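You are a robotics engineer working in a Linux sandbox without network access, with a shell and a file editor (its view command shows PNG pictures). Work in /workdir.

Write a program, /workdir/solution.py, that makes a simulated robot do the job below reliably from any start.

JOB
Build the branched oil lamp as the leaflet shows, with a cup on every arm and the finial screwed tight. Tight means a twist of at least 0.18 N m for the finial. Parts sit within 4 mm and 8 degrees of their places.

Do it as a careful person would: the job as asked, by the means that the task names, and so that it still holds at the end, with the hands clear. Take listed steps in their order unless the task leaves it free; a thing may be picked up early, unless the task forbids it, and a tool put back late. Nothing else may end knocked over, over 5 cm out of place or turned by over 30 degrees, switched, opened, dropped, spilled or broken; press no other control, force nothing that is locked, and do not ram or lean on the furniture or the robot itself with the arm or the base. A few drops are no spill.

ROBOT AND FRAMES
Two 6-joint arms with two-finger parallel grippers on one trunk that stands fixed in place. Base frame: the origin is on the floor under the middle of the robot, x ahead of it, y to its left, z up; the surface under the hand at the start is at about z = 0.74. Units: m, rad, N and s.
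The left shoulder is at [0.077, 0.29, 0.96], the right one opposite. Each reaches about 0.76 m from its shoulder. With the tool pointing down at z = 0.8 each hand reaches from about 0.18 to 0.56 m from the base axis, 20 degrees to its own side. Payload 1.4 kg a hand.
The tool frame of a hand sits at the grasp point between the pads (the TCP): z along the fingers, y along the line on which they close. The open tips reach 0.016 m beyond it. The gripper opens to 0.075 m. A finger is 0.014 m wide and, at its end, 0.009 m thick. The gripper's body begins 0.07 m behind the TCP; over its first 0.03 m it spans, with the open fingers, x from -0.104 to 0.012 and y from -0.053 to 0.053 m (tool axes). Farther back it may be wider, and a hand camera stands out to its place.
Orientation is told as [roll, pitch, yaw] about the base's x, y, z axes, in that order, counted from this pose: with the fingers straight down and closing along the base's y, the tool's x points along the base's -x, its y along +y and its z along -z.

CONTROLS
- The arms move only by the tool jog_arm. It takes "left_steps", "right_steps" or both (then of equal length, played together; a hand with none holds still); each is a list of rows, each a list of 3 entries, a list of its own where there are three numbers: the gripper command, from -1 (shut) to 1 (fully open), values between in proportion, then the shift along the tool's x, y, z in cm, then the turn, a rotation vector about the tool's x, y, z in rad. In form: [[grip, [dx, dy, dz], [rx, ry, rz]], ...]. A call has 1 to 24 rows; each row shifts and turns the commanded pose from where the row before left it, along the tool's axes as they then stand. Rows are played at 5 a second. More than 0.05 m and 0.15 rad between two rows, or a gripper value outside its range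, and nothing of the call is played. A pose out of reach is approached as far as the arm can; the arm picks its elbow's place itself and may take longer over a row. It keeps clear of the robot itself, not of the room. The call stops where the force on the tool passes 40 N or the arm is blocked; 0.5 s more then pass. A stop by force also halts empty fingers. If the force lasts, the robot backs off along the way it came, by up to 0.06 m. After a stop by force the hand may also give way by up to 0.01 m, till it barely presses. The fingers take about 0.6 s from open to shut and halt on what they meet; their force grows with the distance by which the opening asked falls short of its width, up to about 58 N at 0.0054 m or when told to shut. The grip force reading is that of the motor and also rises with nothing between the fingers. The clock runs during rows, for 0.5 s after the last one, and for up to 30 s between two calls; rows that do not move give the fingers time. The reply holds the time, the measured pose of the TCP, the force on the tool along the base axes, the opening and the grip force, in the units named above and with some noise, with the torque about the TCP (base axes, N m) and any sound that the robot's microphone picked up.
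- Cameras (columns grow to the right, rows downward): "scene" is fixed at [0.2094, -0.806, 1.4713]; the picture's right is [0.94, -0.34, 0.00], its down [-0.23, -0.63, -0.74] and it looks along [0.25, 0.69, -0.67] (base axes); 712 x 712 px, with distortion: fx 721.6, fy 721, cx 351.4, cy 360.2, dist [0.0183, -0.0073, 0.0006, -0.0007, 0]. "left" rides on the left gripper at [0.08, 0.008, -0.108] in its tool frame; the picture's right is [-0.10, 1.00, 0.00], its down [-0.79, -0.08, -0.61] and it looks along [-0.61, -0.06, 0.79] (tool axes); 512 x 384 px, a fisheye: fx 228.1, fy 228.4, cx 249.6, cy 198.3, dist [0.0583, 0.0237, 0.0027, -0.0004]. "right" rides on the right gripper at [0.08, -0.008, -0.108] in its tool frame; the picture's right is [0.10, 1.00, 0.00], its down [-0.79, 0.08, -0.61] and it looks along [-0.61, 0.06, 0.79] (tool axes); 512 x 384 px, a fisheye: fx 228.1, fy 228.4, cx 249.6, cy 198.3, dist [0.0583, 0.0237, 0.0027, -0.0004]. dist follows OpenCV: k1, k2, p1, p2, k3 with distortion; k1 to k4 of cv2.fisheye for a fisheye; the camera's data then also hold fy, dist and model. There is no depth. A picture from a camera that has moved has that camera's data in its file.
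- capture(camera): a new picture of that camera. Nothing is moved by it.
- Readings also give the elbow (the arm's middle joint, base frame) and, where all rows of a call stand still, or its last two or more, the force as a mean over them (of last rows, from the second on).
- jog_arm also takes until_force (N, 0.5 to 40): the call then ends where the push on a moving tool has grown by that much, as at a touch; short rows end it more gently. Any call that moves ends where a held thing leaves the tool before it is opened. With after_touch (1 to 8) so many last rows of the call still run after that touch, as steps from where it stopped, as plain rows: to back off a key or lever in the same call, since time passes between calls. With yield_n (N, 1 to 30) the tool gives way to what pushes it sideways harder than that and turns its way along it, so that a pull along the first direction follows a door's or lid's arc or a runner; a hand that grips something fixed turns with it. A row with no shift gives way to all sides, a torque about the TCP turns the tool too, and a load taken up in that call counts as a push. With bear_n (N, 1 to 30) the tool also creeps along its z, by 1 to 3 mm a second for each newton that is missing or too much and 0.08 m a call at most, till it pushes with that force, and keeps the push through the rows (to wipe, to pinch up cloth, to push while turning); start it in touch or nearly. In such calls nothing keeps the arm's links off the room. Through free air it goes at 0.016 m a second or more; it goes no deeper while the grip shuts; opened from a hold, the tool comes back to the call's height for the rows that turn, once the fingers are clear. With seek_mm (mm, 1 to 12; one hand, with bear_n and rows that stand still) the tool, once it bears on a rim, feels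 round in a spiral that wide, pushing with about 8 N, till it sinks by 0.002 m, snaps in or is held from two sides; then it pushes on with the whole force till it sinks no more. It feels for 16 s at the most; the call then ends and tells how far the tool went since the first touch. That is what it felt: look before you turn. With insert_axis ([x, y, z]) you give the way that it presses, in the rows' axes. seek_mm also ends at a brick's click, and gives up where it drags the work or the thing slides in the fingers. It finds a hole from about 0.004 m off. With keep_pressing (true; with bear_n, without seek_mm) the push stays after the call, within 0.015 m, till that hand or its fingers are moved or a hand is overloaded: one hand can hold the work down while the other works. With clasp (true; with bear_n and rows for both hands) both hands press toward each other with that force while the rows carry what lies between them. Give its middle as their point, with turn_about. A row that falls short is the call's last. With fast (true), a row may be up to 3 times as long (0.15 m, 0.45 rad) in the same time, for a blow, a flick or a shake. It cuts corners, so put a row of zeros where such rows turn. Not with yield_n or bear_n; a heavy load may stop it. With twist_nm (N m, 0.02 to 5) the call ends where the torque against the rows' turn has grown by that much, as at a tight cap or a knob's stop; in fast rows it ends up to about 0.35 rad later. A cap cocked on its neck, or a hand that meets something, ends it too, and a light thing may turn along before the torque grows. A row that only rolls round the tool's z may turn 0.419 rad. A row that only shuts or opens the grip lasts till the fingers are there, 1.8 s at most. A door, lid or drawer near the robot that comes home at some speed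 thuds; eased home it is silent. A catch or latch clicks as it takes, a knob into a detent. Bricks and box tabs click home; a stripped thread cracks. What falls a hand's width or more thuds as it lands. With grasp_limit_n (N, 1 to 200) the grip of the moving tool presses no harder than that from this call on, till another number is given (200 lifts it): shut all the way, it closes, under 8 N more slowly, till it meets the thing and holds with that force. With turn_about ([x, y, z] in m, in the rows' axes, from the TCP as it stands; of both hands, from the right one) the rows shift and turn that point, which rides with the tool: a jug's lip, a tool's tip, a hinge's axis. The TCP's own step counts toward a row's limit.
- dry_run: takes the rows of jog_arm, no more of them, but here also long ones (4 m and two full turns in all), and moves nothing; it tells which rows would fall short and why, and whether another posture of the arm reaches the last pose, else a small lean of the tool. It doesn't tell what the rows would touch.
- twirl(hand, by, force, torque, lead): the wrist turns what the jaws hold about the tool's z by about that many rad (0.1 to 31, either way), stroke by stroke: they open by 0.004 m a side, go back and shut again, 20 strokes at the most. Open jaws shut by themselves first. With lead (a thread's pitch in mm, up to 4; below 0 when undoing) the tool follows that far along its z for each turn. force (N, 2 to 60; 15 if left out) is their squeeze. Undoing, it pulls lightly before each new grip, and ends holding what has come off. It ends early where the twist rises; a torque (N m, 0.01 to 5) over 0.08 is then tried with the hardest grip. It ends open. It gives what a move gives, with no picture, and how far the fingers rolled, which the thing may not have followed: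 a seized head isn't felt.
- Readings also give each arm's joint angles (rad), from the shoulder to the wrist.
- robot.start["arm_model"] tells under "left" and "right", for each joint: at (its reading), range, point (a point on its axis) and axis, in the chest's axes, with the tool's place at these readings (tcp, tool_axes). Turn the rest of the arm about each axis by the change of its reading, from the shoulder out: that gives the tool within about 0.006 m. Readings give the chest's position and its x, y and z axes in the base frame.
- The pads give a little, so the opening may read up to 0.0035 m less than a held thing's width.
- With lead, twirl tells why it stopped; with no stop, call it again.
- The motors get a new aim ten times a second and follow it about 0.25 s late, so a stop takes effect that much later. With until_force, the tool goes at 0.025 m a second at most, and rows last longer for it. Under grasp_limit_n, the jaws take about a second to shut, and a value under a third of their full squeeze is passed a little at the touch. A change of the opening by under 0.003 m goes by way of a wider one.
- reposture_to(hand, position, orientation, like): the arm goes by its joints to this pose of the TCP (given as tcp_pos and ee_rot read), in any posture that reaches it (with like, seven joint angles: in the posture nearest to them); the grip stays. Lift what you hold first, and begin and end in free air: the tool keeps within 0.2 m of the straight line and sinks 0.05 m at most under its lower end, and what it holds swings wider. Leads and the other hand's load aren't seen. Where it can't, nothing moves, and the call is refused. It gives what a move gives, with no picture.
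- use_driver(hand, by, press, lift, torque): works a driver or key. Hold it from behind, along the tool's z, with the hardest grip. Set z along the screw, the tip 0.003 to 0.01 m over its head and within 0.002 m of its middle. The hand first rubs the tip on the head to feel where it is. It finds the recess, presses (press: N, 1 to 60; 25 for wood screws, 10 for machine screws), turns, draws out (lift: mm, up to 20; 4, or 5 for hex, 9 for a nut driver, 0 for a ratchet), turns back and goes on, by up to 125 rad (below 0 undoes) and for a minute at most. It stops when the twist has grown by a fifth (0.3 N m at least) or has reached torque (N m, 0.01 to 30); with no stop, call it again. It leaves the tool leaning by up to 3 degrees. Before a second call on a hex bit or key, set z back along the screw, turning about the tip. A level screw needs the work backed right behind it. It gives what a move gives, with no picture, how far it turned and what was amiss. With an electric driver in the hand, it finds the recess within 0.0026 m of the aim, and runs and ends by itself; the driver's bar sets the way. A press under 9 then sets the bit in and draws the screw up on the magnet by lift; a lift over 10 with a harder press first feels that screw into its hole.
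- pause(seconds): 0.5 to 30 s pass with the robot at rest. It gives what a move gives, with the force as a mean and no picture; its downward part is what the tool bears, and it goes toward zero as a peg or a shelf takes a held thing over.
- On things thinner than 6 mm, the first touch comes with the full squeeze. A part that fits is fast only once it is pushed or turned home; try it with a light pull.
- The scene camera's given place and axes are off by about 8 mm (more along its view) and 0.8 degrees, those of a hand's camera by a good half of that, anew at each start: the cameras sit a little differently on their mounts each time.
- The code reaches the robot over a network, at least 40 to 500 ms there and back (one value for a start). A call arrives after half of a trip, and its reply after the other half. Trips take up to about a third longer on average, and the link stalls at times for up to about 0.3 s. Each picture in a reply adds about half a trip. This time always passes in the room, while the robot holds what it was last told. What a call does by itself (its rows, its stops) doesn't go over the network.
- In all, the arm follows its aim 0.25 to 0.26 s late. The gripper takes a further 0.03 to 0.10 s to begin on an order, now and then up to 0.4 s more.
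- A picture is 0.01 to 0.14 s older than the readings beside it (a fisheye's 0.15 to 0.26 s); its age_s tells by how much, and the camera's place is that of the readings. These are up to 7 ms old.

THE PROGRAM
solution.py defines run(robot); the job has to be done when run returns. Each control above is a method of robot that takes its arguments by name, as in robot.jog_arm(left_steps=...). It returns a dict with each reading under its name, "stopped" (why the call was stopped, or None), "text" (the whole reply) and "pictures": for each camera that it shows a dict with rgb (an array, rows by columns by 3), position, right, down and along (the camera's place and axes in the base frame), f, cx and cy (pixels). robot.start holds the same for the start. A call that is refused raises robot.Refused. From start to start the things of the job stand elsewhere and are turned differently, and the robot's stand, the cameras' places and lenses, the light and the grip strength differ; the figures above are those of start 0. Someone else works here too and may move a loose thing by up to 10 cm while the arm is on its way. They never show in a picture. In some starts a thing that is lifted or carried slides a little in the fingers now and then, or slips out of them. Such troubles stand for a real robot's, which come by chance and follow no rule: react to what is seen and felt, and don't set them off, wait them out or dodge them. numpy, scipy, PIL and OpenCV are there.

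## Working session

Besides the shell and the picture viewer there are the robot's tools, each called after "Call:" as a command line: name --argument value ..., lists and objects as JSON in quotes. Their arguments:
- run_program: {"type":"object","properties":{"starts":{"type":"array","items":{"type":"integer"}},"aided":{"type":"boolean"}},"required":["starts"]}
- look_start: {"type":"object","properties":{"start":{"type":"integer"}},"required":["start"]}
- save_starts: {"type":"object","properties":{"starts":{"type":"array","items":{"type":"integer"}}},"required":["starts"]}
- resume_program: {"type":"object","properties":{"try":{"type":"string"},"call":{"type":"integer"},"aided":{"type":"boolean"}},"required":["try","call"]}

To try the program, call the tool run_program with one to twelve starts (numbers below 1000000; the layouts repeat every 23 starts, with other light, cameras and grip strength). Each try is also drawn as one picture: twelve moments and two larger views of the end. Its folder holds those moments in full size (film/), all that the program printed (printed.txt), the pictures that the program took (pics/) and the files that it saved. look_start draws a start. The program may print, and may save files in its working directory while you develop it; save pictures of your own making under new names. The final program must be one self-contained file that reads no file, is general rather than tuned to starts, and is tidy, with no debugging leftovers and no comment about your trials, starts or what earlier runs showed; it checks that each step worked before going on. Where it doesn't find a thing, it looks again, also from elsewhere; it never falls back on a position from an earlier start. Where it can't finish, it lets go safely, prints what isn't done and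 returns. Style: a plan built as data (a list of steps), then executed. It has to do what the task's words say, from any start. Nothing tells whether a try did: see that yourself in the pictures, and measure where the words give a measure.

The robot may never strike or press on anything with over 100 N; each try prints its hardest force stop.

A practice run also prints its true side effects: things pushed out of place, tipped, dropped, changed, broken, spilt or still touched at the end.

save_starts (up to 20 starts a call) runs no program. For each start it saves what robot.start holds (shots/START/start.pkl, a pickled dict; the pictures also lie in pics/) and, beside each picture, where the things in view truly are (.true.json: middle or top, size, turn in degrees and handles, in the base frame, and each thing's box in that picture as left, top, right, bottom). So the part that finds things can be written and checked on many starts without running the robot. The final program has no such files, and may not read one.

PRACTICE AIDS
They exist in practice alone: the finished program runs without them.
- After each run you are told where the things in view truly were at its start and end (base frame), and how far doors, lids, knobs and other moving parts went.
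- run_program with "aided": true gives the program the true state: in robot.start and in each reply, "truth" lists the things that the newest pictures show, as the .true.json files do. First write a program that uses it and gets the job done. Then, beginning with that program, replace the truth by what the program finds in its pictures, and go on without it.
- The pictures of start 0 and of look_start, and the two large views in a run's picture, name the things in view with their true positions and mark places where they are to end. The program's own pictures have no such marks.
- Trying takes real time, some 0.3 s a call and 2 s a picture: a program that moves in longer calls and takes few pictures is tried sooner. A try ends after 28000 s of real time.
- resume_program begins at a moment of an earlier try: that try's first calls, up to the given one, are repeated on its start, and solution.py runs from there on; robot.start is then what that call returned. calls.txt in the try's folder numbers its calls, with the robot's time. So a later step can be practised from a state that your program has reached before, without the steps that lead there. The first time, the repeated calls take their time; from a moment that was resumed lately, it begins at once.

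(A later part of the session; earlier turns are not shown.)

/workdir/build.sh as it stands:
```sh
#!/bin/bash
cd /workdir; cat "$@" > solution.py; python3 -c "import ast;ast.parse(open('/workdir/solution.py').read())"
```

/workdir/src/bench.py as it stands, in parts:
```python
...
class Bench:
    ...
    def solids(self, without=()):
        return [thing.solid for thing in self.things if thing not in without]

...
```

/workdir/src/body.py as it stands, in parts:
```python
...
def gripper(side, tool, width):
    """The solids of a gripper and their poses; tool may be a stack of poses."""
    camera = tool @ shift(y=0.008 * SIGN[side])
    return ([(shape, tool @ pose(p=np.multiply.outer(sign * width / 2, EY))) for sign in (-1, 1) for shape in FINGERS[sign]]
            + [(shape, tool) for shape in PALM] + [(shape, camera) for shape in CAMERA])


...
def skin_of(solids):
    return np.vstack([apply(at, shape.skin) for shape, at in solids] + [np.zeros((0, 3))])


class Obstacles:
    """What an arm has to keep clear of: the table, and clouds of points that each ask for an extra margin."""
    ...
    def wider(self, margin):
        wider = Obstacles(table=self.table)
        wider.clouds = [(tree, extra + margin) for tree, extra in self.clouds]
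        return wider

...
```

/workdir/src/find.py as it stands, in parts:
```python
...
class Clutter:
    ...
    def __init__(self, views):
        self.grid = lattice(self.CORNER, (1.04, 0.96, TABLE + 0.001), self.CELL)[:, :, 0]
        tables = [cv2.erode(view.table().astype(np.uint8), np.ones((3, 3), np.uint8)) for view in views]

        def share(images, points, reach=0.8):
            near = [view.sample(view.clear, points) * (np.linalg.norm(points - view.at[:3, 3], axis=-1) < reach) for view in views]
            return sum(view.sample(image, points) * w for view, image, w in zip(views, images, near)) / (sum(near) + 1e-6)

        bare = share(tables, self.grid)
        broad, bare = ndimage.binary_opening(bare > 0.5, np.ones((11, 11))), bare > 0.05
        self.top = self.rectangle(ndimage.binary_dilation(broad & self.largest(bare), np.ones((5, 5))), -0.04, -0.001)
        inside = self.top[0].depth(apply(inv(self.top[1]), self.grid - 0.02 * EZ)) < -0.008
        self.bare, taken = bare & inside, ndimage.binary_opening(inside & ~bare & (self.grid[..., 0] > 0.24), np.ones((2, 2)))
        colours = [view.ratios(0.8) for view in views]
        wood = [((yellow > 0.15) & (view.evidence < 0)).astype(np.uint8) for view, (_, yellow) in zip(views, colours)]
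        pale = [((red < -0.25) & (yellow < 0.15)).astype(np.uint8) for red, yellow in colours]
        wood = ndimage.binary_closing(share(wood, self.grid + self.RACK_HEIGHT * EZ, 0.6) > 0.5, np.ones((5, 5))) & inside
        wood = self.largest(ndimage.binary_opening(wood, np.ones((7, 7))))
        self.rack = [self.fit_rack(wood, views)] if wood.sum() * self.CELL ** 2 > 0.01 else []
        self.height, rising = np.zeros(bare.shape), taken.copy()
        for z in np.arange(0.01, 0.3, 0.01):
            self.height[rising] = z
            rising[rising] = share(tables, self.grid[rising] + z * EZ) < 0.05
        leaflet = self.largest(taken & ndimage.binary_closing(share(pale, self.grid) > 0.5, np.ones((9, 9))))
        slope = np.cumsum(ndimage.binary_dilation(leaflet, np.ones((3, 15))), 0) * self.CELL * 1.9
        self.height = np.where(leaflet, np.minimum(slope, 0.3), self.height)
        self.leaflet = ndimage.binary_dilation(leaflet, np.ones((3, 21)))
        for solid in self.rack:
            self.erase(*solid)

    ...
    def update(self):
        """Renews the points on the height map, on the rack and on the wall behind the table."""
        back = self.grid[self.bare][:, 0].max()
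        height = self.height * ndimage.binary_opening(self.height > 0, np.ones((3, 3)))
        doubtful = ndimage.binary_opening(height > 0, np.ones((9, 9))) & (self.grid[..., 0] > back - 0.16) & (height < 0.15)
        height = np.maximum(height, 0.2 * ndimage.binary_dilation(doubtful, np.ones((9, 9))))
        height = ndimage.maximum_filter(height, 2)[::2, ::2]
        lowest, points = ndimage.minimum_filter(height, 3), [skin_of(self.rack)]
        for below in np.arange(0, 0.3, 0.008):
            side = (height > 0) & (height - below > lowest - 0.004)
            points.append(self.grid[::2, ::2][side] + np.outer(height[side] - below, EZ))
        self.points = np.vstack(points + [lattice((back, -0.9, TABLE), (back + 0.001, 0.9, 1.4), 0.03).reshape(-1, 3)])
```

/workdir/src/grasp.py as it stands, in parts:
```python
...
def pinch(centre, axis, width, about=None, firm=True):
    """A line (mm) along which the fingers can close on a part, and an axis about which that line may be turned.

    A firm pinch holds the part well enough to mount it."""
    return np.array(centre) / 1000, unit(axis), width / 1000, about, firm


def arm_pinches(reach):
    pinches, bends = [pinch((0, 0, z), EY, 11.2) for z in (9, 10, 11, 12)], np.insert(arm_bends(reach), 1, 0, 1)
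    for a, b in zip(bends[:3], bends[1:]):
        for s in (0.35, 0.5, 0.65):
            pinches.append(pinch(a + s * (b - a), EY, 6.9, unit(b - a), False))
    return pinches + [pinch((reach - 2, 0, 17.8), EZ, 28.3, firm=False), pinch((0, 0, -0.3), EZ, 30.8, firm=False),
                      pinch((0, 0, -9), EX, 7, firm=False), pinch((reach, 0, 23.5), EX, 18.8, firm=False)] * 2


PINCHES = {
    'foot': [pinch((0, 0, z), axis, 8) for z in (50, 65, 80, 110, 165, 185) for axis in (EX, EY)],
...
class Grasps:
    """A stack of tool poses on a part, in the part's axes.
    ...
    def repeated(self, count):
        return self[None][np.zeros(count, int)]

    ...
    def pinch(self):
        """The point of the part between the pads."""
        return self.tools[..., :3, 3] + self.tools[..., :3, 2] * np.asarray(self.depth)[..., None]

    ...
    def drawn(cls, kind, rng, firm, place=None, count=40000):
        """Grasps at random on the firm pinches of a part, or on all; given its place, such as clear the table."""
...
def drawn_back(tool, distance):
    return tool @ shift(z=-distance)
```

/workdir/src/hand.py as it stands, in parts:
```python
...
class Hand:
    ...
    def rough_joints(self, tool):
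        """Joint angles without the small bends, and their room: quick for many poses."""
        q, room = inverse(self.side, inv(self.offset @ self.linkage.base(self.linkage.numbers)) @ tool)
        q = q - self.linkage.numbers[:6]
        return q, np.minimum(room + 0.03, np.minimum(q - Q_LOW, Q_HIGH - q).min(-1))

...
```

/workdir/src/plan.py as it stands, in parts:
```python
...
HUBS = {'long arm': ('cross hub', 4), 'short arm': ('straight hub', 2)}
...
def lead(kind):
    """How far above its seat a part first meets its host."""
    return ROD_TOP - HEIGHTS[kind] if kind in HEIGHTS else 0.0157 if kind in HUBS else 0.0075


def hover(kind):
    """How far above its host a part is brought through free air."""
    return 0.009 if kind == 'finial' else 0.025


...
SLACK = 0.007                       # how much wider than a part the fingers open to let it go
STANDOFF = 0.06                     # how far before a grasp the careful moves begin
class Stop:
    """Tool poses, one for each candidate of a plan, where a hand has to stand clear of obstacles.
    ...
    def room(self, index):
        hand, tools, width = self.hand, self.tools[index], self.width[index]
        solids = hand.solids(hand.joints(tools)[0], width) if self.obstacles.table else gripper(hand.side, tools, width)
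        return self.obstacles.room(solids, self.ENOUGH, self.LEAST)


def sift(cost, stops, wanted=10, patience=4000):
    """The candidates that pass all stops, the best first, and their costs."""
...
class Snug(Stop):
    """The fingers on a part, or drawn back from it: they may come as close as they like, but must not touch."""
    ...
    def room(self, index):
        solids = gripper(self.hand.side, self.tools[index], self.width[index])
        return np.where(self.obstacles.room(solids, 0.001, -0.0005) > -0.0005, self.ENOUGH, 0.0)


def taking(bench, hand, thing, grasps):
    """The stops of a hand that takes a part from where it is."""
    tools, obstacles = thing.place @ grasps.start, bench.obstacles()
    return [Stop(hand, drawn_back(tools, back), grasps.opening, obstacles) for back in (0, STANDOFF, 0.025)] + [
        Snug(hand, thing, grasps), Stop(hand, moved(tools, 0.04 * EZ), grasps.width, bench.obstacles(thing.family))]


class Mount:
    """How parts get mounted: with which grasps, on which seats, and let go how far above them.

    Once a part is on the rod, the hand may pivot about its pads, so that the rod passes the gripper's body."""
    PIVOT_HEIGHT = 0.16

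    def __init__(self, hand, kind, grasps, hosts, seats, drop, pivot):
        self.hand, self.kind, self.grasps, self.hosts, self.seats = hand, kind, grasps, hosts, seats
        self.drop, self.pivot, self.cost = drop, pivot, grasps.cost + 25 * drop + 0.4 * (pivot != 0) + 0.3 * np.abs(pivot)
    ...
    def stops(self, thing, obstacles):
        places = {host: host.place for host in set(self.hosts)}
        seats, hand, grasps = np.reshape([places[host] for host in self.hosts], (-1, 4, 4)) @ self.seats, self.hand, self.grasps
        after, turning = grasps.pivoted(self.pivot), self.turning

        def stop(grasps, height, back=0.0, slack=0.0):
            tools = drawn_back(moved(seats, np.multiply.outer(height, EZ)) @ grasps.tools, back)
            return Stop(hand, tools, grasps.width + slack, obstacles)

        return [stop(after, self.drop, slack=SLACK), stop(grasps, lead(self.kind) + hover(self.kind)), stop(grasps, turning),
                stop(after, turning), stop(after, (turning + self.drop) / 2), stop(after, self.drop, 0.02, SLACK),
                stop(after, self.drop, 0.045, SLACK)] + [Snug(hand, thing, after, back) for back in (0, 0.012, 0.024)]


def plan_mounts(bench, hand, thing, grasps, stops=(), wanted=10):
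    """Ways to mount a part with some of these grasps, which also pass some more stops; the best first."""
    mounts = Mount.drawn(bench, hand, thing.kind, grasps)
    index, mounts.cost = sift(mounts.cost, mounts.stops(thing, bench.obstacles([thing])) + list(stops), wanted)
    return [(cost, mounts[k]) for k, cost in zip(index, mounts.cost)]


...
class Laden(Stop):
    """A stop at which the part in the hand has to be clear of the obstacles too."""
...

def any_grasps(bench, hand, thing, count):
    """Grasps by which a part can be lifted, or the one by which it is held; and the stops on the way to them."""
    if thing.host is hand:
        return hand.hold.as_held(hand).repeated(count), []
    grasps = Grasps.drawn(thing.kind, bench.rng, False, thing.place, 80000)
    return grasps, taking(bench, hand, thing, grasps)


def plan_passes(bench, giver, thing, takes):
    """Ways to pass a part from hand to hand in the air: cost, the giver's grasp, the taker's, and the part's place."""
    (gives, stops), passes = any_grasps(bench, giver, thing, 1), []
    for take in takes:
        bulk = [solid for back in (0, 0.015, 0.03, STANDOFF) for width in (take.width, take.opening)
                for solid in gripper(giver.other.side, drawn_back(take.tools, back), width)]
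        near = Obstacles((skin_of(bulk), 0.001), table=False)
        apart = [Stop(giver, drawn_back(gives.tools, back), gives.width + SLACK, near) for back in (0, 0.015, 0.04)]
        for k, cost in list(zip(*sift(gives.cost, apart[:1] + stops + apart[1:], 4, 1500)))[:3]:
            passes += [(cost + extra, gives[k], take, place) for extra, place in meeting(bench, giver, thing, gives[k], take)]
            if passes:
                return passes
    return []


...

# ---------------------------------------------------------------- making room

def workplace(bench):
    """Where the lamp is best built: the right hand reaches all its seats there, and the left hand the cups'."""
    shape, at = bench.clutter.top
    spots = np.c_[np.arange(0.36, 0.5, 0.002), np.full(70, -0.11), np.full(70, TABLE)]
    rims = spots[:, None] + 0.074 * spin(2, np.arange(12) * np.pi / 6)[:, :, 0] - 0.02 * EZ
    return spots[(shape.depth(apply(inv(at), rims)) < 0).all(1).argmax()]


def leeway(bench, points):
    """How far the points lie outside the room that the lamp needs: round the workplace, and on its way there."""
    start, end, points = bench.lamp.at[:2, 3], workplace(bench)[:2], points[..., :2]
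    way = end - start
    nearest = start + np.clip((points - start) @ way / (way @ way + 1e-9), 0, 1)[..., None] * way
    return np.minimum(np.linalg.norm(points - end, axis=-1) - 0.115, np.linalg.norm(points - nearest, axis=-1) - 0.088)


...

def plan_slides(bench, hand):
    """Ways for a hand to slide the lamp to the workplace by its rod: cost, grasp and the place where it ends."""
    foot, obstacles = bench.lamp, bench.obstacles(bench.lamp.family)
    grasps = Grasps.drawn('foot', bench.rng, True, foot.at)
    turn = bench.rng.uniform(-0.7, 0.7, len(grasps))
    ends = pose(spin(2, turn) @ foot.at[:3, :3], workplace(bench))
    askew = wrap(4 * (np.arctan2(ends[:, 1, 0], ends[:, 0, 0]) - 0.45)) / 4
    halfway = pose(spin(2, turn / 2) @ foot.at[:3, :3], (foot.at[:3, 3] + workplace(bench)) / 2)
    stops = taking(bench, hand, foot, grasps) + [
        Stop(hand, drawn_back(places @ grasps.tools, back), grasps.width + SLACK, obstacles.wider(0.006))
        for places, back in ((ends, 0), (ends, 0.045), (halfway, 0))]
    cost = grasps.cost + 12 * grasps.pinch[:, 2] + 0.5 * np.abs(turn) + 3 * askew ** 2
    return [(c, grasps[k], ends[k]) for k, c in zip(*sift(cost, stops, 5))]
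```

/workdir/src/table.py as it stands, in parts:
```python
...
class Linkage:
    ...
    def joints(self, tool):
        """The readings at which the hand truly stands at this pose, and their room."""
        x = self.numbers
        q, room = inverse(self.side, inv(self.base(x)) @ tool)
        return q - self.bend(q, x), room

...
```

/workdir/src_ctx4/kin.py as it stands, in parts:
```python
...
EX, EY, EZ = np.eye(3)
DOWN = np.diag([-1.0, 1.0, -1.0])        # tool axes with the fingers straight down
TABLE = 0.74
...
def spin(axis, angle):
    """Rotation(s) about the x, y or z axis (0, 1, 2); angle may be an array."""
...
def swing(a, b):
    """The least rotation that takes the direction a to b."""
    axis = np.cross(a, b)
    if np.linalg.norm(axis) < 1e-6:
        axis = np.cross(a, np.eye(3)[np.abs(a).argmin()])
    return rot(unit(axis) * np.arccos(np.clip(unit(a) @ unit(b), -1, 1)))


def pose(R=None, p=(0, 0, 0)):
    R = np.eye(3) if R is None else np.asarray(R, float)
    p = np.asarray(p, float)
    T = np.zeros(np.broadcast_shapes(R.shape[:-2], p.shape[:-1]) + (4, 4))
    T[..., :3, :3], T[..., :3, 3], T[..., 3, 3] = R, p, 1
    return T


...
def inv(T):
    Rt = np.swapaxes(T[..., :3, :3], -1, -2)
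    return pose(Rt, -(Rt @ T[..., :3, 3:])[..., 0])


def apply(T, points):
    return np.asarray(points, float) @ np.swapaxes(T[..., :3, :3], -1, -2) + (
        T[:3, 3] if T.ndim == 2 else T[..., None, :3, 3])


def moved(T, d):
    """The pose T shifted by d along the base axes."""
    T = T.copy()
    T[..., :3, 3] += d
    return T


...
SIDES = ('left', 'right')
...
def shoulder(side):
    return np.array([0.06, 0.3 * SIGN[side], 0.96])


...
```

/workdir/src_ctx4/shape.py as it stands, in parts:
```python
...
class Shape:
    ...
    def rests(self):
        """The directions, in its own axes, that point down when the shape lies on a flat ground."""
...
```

View /workdir/v/m.png

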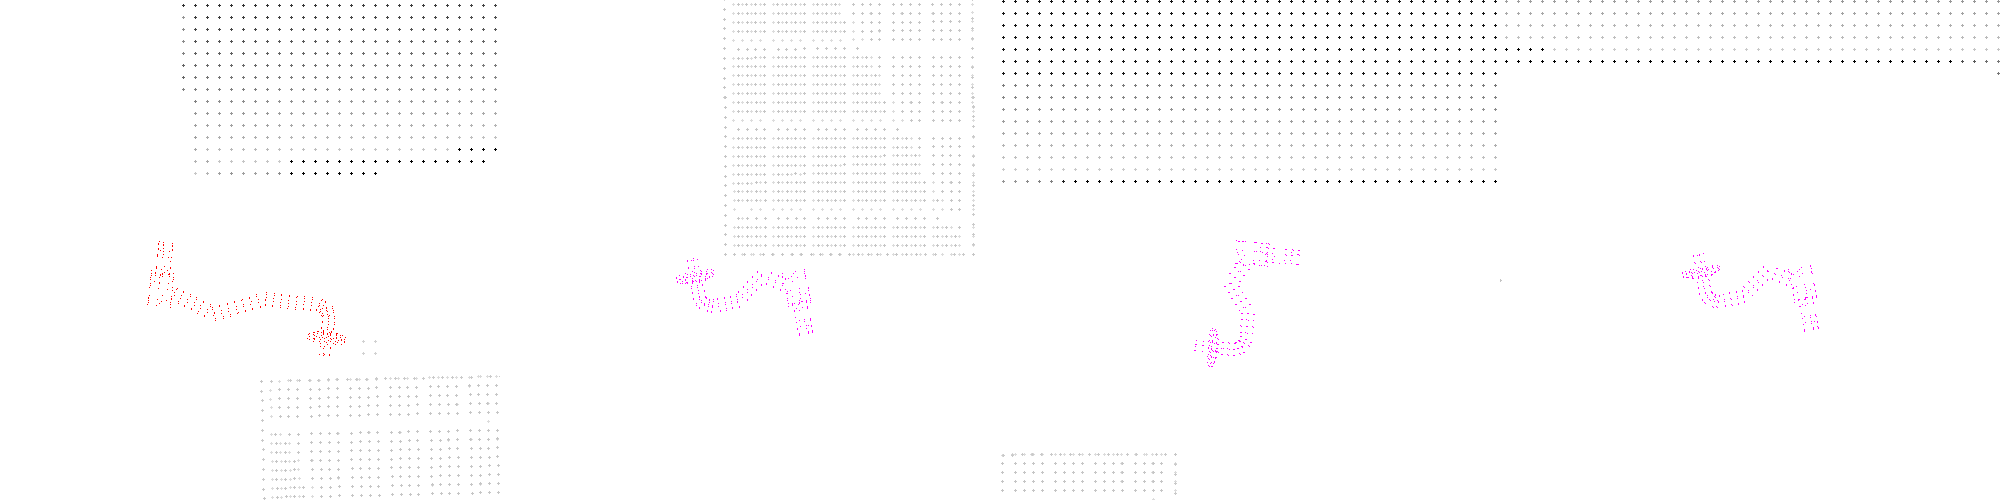

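```bash
cd /workdir; export OMP_NUM_THREADS=1; python3 - <<'E'
def sub(path,*pairs):
    s=open(path).read()
    for a,b in pairs:
        assert s.count(a)==1,(path,a,s.count(a)); s=s.replace(a,b)
    open(path,'w').write(s)
s=open('src/grasp.py').read()
old=s[s.index("    return pinches + [pinch((reach - 2"):s.index("PINCHES = {")]
sub('src/grasp.py',(old,'''    ends = [((reach - 2, 0, 17.8), EZ, 28.3), ((0, 0, -0.3), EZ, 30.8), ((0, 0, -11), EX, 7), ((reach, 0, 25), EX, 18.8),
            ((reach / 2 - 1, 0, 12), EX, reach + 9)]
    return pinches + [pinch(*end, firm=False) for end in ends if end[2] < 65] * 2


'''))
sub('src/find.py',
("""        self.height = np.where(leaflet, np.minimum(slope, 0.3), self.height)
""","""        self.height = np.where(ndimage.binary_dilation(leaflet, np.ones((7, 3))), np.minimum(slope, 0.3), self.height)
"""),
("ndimage.binary_opening(self.height > 0, np.ones((3, 3)))","ndimage.binary_opening(self.height > 0, np.ones((4, 4)))"))
s=open('src/plan.py').read()
sub('src/plan.py',
(s[s.index("def taking("):s.index("class Mount:")],'''def taking(bench, hand, thing, grasps, grace=0.0):
    """The stops of a hand that takes a part from where it is; with grace, it may come that much closer to things."""
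    tools, obstacles = thing.place @ grasps.start, bench.obstacles().wider(-grace)
    return [Stop(hand, drawn_back(tools, back), grasps.opening, obstacles) for back in (0, STANDOFF, 0.025)] + [
        Snug(hand, thing, grasps), Stop(hand, moved(tools, 0.04 * EZ), grasps.width, bench.obstacles(thing.family))]


'''),
("""        return [stop(after, self.drop, slack=SLACK), stop(grasps, lead(self.kind) + hover(self.kind)), stop(grasps, turning),
                stop(after, turning), stop(after, (turning + self.drop) / 2), stop(after, self.drop, 0.02, SLACK),
                stop(after, self.drop, 0.045, SLACK)] + [Snug(hand, thing, after, back) for back in (0, 0.012, 0.024)]
""","""        stops = [stop(after, self.drop, slack=SLACK), stop(grasps, lead(self.kind) + hover(self.kind))]
        if self.kind != 'finial':
            stops += [stop(grasps, turning), stop(after, turning), stop(after, (turning + self.drop) / 2),
                      stop(after, self.drop, 0.02, SLACK), stop(after, self.drop, 0.045, SLACK)]
        return stops + [Snug(hand, thing, after, back) for back in (0, 0.012, 0.024)]
"""),
("def any_grasps(bench, hand, thing, count):","def any_grasps(bench, hand, thing, grace=0.0):"),
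("repeated(count), []","repeated(1), []"),
("    return grasps, taking(bench, hand, thing, grasps)\n","    return grasps, taking(bench, hand, thing, grasps, grace)\n"),
(s[s.index("def plan_passes("):s.index("# ---------------------------------------------------------------- making room")],'''def plan_pass(bench, giver, thing):
    """A way to pass a part to the other hand, which can then mount it: the two grasps and the part's place in the air."""
    gives, stops = any_grasps(bench, giver, thing)
    if stops and not len(sift(gives.cost, stops, 1, 1500)[0]):
        return None
    mounts = plan_mounts(bench, giver.other, thing, Grasps.drawn(thing.kind, bench.rng, True), wanted=5)
    for take in [way.grasps for _, way in mounts[:1] + mounts[1::4][:2 if stops else 8]]:
        bulk = [solid for back in (0, 0.015, 0.03, STANDOFF) for width in (take.width, take.opening)
                for solid in gripper(giver.other.side, drawn_back(take.tools, back), width)]
        near = Obstacles((skin_of(bulk), 0.002 if stops else 0.0), table=False)
        apart = [Stop(giver, drawn_back(gives.tools, back), gives.width + SLACK, near) for back in (0, 0.015, 0.04)]
        for k in sift(gives.cost, apart[:1] + stops + apart[1:], 4, 1500)[0][:9:3]:
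            place = meeting(bench, giver, thing, gives[k], take)
            if place is not None:
                return gives[k], take, place
    return None


def meeting(bench, giver, thing, give, take, n=100000):
    """The best place at which both hands can hold a part at once, if there is one."""
    rng, taker, obstacles = bench.rng, giver.other, bench.obstacles([thing]).wider(0.012)
    R, middles = Rotation.random(n, rng).as_matrix(), rng.uniform((0.26, -0.12, 0.07), (0.54, 0.3, 0.3), (n, 3))
    places = pose(R, middles + TABLE * EZ - R @ thing.shape.middle)
    places = places[taker.rough_joints(places @ take.tools)[1] > 0.12]
    places = places[giver.rough_joints(places @ give.tools)[1] > 0.12]
    stops = [Stop(hand, drawn_back(places @ grasp.tools, back), np.full(len(places), grasp.opening), obstacles)
             for hand, grasp, back in ((taker, take, 0), (giver, give, 0.05), (taker, take, STANDOFF))]
    stops.append(Laden(giver, thing, places, give.repeated(len(places)), obstacles))
    for place in places[sift(3 * places[:, 2, 3], stops, 8, 600)[0]]:
        q = {hand: hand.joints(place @ grasp.tools)[0] for hand, grasp in ((giver, give), (taker, take))}
        limbs = {hand: Obstacles((skin_of(hand.solids(q[hand])), 0), table=False) for hand in q}
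        if all(limbs[hand.other].room(hand.solids(q[hand][None])[8:])[0] > 0.02 for hand in q):
            return place
    return None


'''),
(s[s.index("def leeway("):s.index("def plan_slides(")],'''def lamp_zones(bench):
    """The room that the lamp needs, round the workplace and on its way there: lines on the table, and their radii."""
    return [(workplace(bench), workplace(bench), 0.115), (bench.lamp.at[:3, 3], workplace(bench), 0.088)]


def approach_zone(thing):
    """The room that the nearer hand needs to get at a part."""
    toward = min((shoulder(side) - thing.middle for side in SIDES), key=np.linalg.norm)
    return thing.middle, thing.middle + 0.3 * toward, 0.075


def leeway(zones, points):
    """How far the points lie outside these zones."""
    distances = []
    for start, end, radius in zones:
        way, offsets = (end - start)[:2], (points - start)[..., :2]
        along = np.clip(offsets @ way / (way @ way + 1e-9), 0, 1)
        distances.append(np.linalg.norm(offsets - along[..., None] * way, axis=-1) - radius)
    return np.min(distances, 0)


def free_spots(bench, thing, zones, count):
    """Spots on the table, outside the zones, that have room for a part and are handy for its hand; and their costs.

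    Arms reach the right hand by way of the left one; cups are for either hand."""
    rng, (top, at), radius = bench.rng, bench.clutter.top, thing.shape.radius
    sides = SIDES[:1] if thing.kind in HUBS else SIDES if thing.kind == 'cup' and not zones[2:] else SIDES[1:]
    spots = rng.uniform((0.2, -0.62, TABLE), (0.62, 0.62, TABLE), (20000, 3))
    others = np.vstack([skin_of(bench.solids([thing])), bench.clutter.points])
    free = cKDTree(others[:, :2]).query(spots[:, :2])[0] - radius
    edge = (top.skin[:, :2].max(0) - np.abs(apply(inv(at), spots)[:, :2])).min(1) - radius
    aside = leeway(zones, spots) - radius
    far = np.min([np.abs(np.linalg.norm((spots - shoulder(side))[:, :2], axis=1) - 0.34) for side in sides], 0)
    cost = 12 * np.maximum(far - 0.06, 0) + 25 * np.maximum(0.05 - free, 0) + 15 * np.maximum(0.06 - aside, 0)
    cost += np.linalg.norm(spots - thing.middle, axis=1) + 20 * np.maximum(0.04 - edge, 0)
    cost += 100 * ((free < 0.008) | (edge < 0.005) | (aside < 0.01))
    chosen = np.argsort(cost)[(max((cost < 100).sum(), 50) * rng.random(count) ** 3).astype(int)]
    return spots[chosen], cost[chosen]


def resting_places(bench, thing, zones, grasps):
    """Free places on the table for a part in these grasps: their poses, leans and costs.

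    An arm is laid on its side, or leant over so far that it lies down by itself; the other parts stand.
    At need, a part that is in hand is set down just as it hangs in the fingers."""
    rng, shape, count = bench.rng, thing.shape, len(grasps)
    (spots, cost), yaws = free_spots(bench, thing, zones, count), spin(2, rng.uniform(-np.pi, np.pi, count))
    R, leans = yaws.copy(), np.zeros(count)
    if thing.kind in HUBS:
        side, leans = rng.integers(0, 2, count), np.maximum(rng.uniform(-0.8, 0.9, count), 0)
        R = R @ np.array([swing(down, -EZ) for down in shape.rests[:2]])[side]
        R = R @ spin(0, np.sign(shape.rests[side, 1]) * leans)
    anyhow = (rng.random(count) < 0.1) & bool(thing.host)
    R[anyhow] = (yaws @ DOWN @ inv(grasps.tools)[:, :3, :3])[anyhow]
    p, lift = spots - R @ shape.middle, anyhow * rng.uniform(0, 0.02, count)
    p[:, 2] = TABLE + lift - (R[:, 2] @ shape.skin[ConvexHull(shape.skin).vertices].T).min(1)
    return pose(R, p), leans * ~anyhow, cost + np.where(anyhow, 5 + 100 * lift, leans)


def plan_stagings(bench, hand, thing, zones, grace=0.0):
    """Ways for a hand to put a part somewhere handier: cost, grasp, place, and how far it leans there."""
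    (grasps, stops), obstacles = any_grasps(bench, hand, thing, grace), bench.obstacles([thing])
    index, cost = sift(grasps.cost, stops, 30) if stops else ([0], np.zeros(1))
    if not len(index):
        return []
    which = bench.rng.integers(0, len(index), 30000)
    grasps = grasps[index][which]
    places, leans, extra = resting_places(bench, thing, zones, grasps)
    stops = [Stop(hand, drawn_back(moved(places, 0.002 * EZ) @ grasps.tools, back), grasps.width + SLACK, obstacles)
             for back in (0, 0.045)] + [Laden(hand, thing, moved(places, 0.03 * EZ), grasps, obstacles)]
    return [(c, grasps[k], places[k], leans[k]) for k, c in zip(*sift(cost[which] + extra, stops, 5))]


'''))
E
sed -i 's/    sides = SIDES\[:1\] if thing.kind in HUBS else SIDES if thing.kind == .cup. and not zones\[2:\] else SIDES\[1:\]/    sides = SIDES[:1] if thing.kind in HUBS else sides/; s/def free_spots(bench, thing, zones, count)/def free_spots(bench, thing, zones, sides, count)/' src/plan.py; grep -n "sides" src/plan.py
```

```text
263:def free_spots(bench, thing, zones, sides, count):
268:    sides = SIDES[:1] if thing.kind in HUBS else sides
274:    far = np.min([np.abs(np.linalg.norm((spots - shoulder(side))[:, :2], axis=1) - 0.34) for side in sides], 0)
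```

```bash
cd /workdir && wc -l src/*.py && cat mk.sh
```

```text
   172 src/bench.py
    79 src/body.py
   166 src/cam.py
    91 src/eyes.py
   329 src/find.py
   128 src/fit.py
   104 src/grasp.py
   191 src/hand.py
    11 src/head.py
   112 src/job.py
   146 src/kin.py
    56 src/parts.py
   327 src/plan.py
   166 src/shape.py
   191 src/skills.py
   219 src/table.py
  2488 total
#!/bin/bash
cd /workdir; f=""; for m in ${MODS:-head kin cam table shape fit body hand parts find eyes grasp bench plan skills job}; do f="$f src/$m.py"; done; ./build.sh $f "$@"
```

```bash
cd /workdir && cat src/head.py src/kin.py src/parts.py
```

```text
from functools import cached_property

import numpy as np
import cv2
from numpy.lib.stride_tricks import sliding_window_view
from scipy import fft, ndimage, sparse
from scipy.optimize import least_squares
from scipy.sparse.csgraph import dijkstra
from scipy.sparse.linalg import spsolve
from scipy.spatial import ConvexHull, cKDTree
from scipy.spatial.transform import Rotation


# ---------------------------------------------------------------- poses

EX, EY, EZ = np.eye(3)
DOWN = np.diag([-1.0, 1.0, -1.0])        # tool axes with the fingers straight down
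TABLE = 0.74


def unit(v):
    v = np.asarray(v, float)
    return v / np.linalg.norm(v, axis=-1, keepdims=True)


def wrap(a):
    return (a + np.pi) % (2 * np.pi) - np.pi


def rot(v):
    """Rotation matrix of a rotation vector."""
    return cv2.Rodrigues(np.asarray(v, float).reshape(3, 1))[0]


def rotvec(R):
    return Rotation.from_matrix(R).as_rotvec()


def spin(axis, angle):
    """Rotation(s) about the x, y or z axis (0, 1, 2); angle may be an array."""
    angle = np.asarray(angle, float)
    c, s = np.cos(angle), np.sin(angle)
    R = np.zeros(angle.shape + (3, 3))
    i, j = (axis + 1) % 3, (axis + 2) % 3
    R[..., axis, axis] = 1
    R[..., i, i] = R[..., j, j] = c
    R[..., j, i], R[..., i, j] = s, -s
    return R


def swing(a, b):
    """The least rotation that takes the direction a to b."""
    axis = np.cross(a, b)
    if np.linalg.norm(axis) < 1e-6:
        axis = np.cross(a, np.eye(3)[np.abs(a).argmin()])
    return rot(unit(axis) * np.arccos(np.clip(unit(a) @ unit(b), -1, 1)))


def pose(R=None, p=(0, 0, 0)):
    R = np.eye(3) if R is None else np.asarray(R, float)
    p = np.asarray(p, float)
    T = np.zeros(np.broadcast_shapes(R.shape[:-2], p.shape[:-1]) + (4, 4))
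    T[..., :3, :3], T[..., :3, 3], T[..., 3, 3] = R, p, 1
    return T


def shift(x=0.0, y=0.0, z=0.0):
    return pose(p=(x, y, z))


def inv(T):
    Rt = np.swapaxes(T[..., :3, :3], -1, -2)
    return pose(Rt, -(Rt @ T[..., :3, 3:])[..., 0])


def apply(T, points):
    return np.asarray(points, float) @ np.swapaxes(T[..., :3, :3], -1, -2) + (
        T[:3, 3] if T.ndim == 2 else T[..., None, :3, 3])


def moved(T, d):
    """The pose T shifted by d along the base axes."""
    T = T.copy()
    T[..., :3, 3] += d
    return T


def twist(x):
    """Pose from six numbers: a shift and a rotation vector."""
    return pose(rot(x[3:6]), x[:3])


def untwist(T):
    return np.r_[T[:3, 3], rotvec(T[:3, :3])]


def gap(A, B):
    """Distance and angle between two poses."""
    d = untwist(inv(A) @ B)
    return np.linalg.norm(d[:3]), np.linalg.norm(d[3:])


def between(A, B, s):
    return A @ twist(s * untwist(inv(A) @ B))


# ---------------------------------------------------------------- kinematics

SIDES = ('left', 'right')
SIGN = {'left': 1.0, 'right': -1.0}
Q_LOW = np.array([-2.583, -1.535, 0.035, -1.535, 0.035, -2.059])
Q_HIGH = np.array([3.019, 2.059, 3.054, 1.535, 3.106, 2.059])
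UPPER_ARM, FOREARM, WRIST_DROP = 0.264, np.array([0.245, 0.0, 0.06]), 0.074
WRIST_IN_TOOL = np.array([-0.044, 0.0, -0.1663])


def shoulder(side):
    return np.array([0.06, 0.3 * SIGN[side], 0.96])


def link_frames(side, q):
    """Poses of the six links (the last one is the tool) for joint angles q (..., 6)."""
    q, s = np.asarray(q, float), SIGN[side]
    f1 = pose(spin(2, -s * q[..., 0]), shoulder(side))
    f2 = f1 @ pose(spin(1, q[..., 1]), (0.02, 0, 0))
    f3 = f2 @ pose(spin(1, q[..., 2] - np.pi / 2), (0, 0, UPPER_ARM))
    f4 = f3 @ pose(spin(1, q[..., 3] - np.pi / 2), FOREARM)
    f5 = f4 @ pose(spin(0, s * (q[..., 4] - np.pi / 2)), (0, 0, -WRIST_DROP))
    f6 = f5 @ pose(spin(2, s * q[..., 5]) @ DOWN) @ pose(p=-WRIST_IN_TOOL)
    return f1, f2, f3, f4, f5, f6


def forward(side, q):
    return link_frames(side, q)[5]


def inverse(side, T):
    """Joint angles for tool poses T (..., 4, 4), and how far (rad) they keep from the joints' ends."""
    s, R = SIGN[side], T[..., :3, :3]
    w = T[..., :3, 3] + R @ WRIST_IN_TOOL - shoulder(side)
    azimuth = np.arctan2(w[..., 1], w[..., 0])
    M = spin(2, -azimuth) @ R @ DOWN
    pitch = np.arctan2(M[..., 0, 2], M[..., 2, 2])
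    sway = -np.arcsin(np.clip(M[..., 1, 2], -1, 1))
    roll = np.arctan2(M[..., 1, 0], M[..., 1, 1])
    u = np.hypot(w[..., 0], w[..., 1]) - 0.02 + WRIST_DROP * np.sin(pitch)
    v = w[..., 2] + WRIST_DROP * np.cos(pitch)
    a, b = UPPER_ARM, np.linalg.norm(FOREARM)
    cosine = (u * u + v * v - a * a - b * b) / (2 * a * b)
    bend = np.arccos(np.clip(cosine, -1, 1))
    lean = np.arctan2(u, v) - np.arctan2(b * np.sin(bend), a + b * np.cos(bend))
    elbow = bend + np.arctan2(FOREARM[2], FOREARM[0])
    q = np.stack([-s * azimuth, lean, elbow, wrap(pitch - lean - elbow + np.pi),
                  np.pi / 2 + s * sway, s * roll], -1)
    room = np.minimum(q - Q_LOW, Q_HIGH - q).min(-1)
    room = np.minimum(room, np.where(cosine < 1, bend - 0.3, -0.3 - (cosine - 1)))
    return q, room


# ---------------------------------------------------------------- the parts (mm; each stands on its origin)

SOCKET = 21.0


def arm_bends(reach):
    return np.array([(0, 6.7), (0.326 * reach, 17.3), (0.62 * reach, 7), (reach - 5.5, 7), (reach - 1.6, 8.6),
                     (reach, 12.5), (reach, 21.5)])


def lamp_arm(reach):
    """An arm; its origin is where the block sits on the hub, and x points to the cup."""
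    bends, shape = arm_bends(reach), box(7, 7, (-15.7, 0)) + box(11.2, 11.2, (0, 15.1))
    for a, b in zip(bends, bends[1:]):
        shape += tube(a, b, 3.45)
    seat = turned([(0, 21), (5, 21), (9.4, 22.7), (9.4, 24.5), (2.8, 24.5), (2.8, 32), (0, 32)])
    return (shape + seat.placed(shift(x=reach / 1000))).tidied()


def hub(lobes):
    turns = [pose(spin(2, 2 * np.pi * k / lobes)) for k in range(lobes)]
    lobe = [(26.2, -11.1), (28.2, -10.3), (29.1, -8.2), (29.1, 8.2), (28.2, 10.3), (26.2, 11.1), (11.1, 11.1)]
    corners = np.vstack([lobe[:7 if lobes == 4 else 6] @ T[:2, :2].T for T in turns])
    body = sum((box(58, 22, (0, 18)).placed(T) for T in turns[:lobes // 2]), Shape()).tidied()
    holes = sum((square_hole(SOCKET, 7.7, 18).placed(T) for T in turns), square_hole(0, 8.9, 18))
    return Shape(body.solids, body.skin, prism_edges(corners, 0, 17.7)) + holes


def rod(side=8.0, taper=195.6, neck=201.8, top=217.6):
    square = np.array([(-1, -1), (1, -1), (1, 1), (-1, 1)]) / 2
    cone = np.vstack([np.c_[square * side, [taper] * 4], np.c_[square * 5.8, [neck] * 4]]) / 1000
    thread = turned([(0, neck), (3.7, neck), (3.7, top - 1.2), (2.7, top), (0, top)])
    return (box(side, side, (23, taper)) + convex(cone) + thread).tidied()


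SHAPES = {
    'foot': turned([(0, 0), (73, 0), (73, 7.5), (45, 15), (14, 24), (0, 24)], 0.006),
    'rod': rod(),
    'dish': turned([(0, 0), (47, 0), (58, 6.5), (61.5, 11), (60, 11), (47, 3), (12, 3), (12, 22), (6, 22), (6, 18)], 0.005),
    'short baluster': turned([(0, 0), (12, 0), (12.4, 3.3), (16.7, 9), (17.9, 15), (17, 20), (11.9, 27), (12.3, 30),
                              (6.1, 30), (6.1, 26)]),
    'tall baluster': turned([(0, 0), (12.4, 0), (12.4, 2.7), (9.4, 9), (9.2, 17.5), (13.2, 26), (13.4, 33.3), (9.4, 41.8),
                             (9.2, 51.3), (12.2, 56.4), (12.5, 60), (6.1, 60), (6.1, 56)]),
    'cross hub': hub(4),
    'straight hub': hub(2),
    'long arm': lamp_arm(85),
    'short arm': lamp_arm(48.6),
    'cup': turned([(0, 0), (9.5, 0), (9.2, 1.8), (7.2, 4.5), (7.6, 8.9), (15.4, 12.3), (19.4, 18.2), (20.5, 26.5),
                   (19.6, 27.8), (18, 22), (8, 13), (0, 12)]),
    'bowl': turned([(0, 0), (12.3, 0), (12.3, 2.3), (9.3, 8), (9.7, 15.7), (22.1, 23), (25.8, 28.1), (26.6, 36.8),
                    (25.4, 36.8), (20, 26), (9.5, 24), (9.5, 36.6), (6.2, 36.6), (6.2, 33)]),
    'finial': turned([(0, 0), (13.4, 0), (13.8, 11.8), (8.7, 16.4), (8.3, 18.1), (11.1, 24.2), (7.6, 33.4), (1.3, 45), (0, 45)]),
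}
COUNTS = {kind: {'long arm': 4, 'short arm': 2, 'cup': 6}.get(kind, 1) for kind in SHAPES if kind != 'rod'}
```

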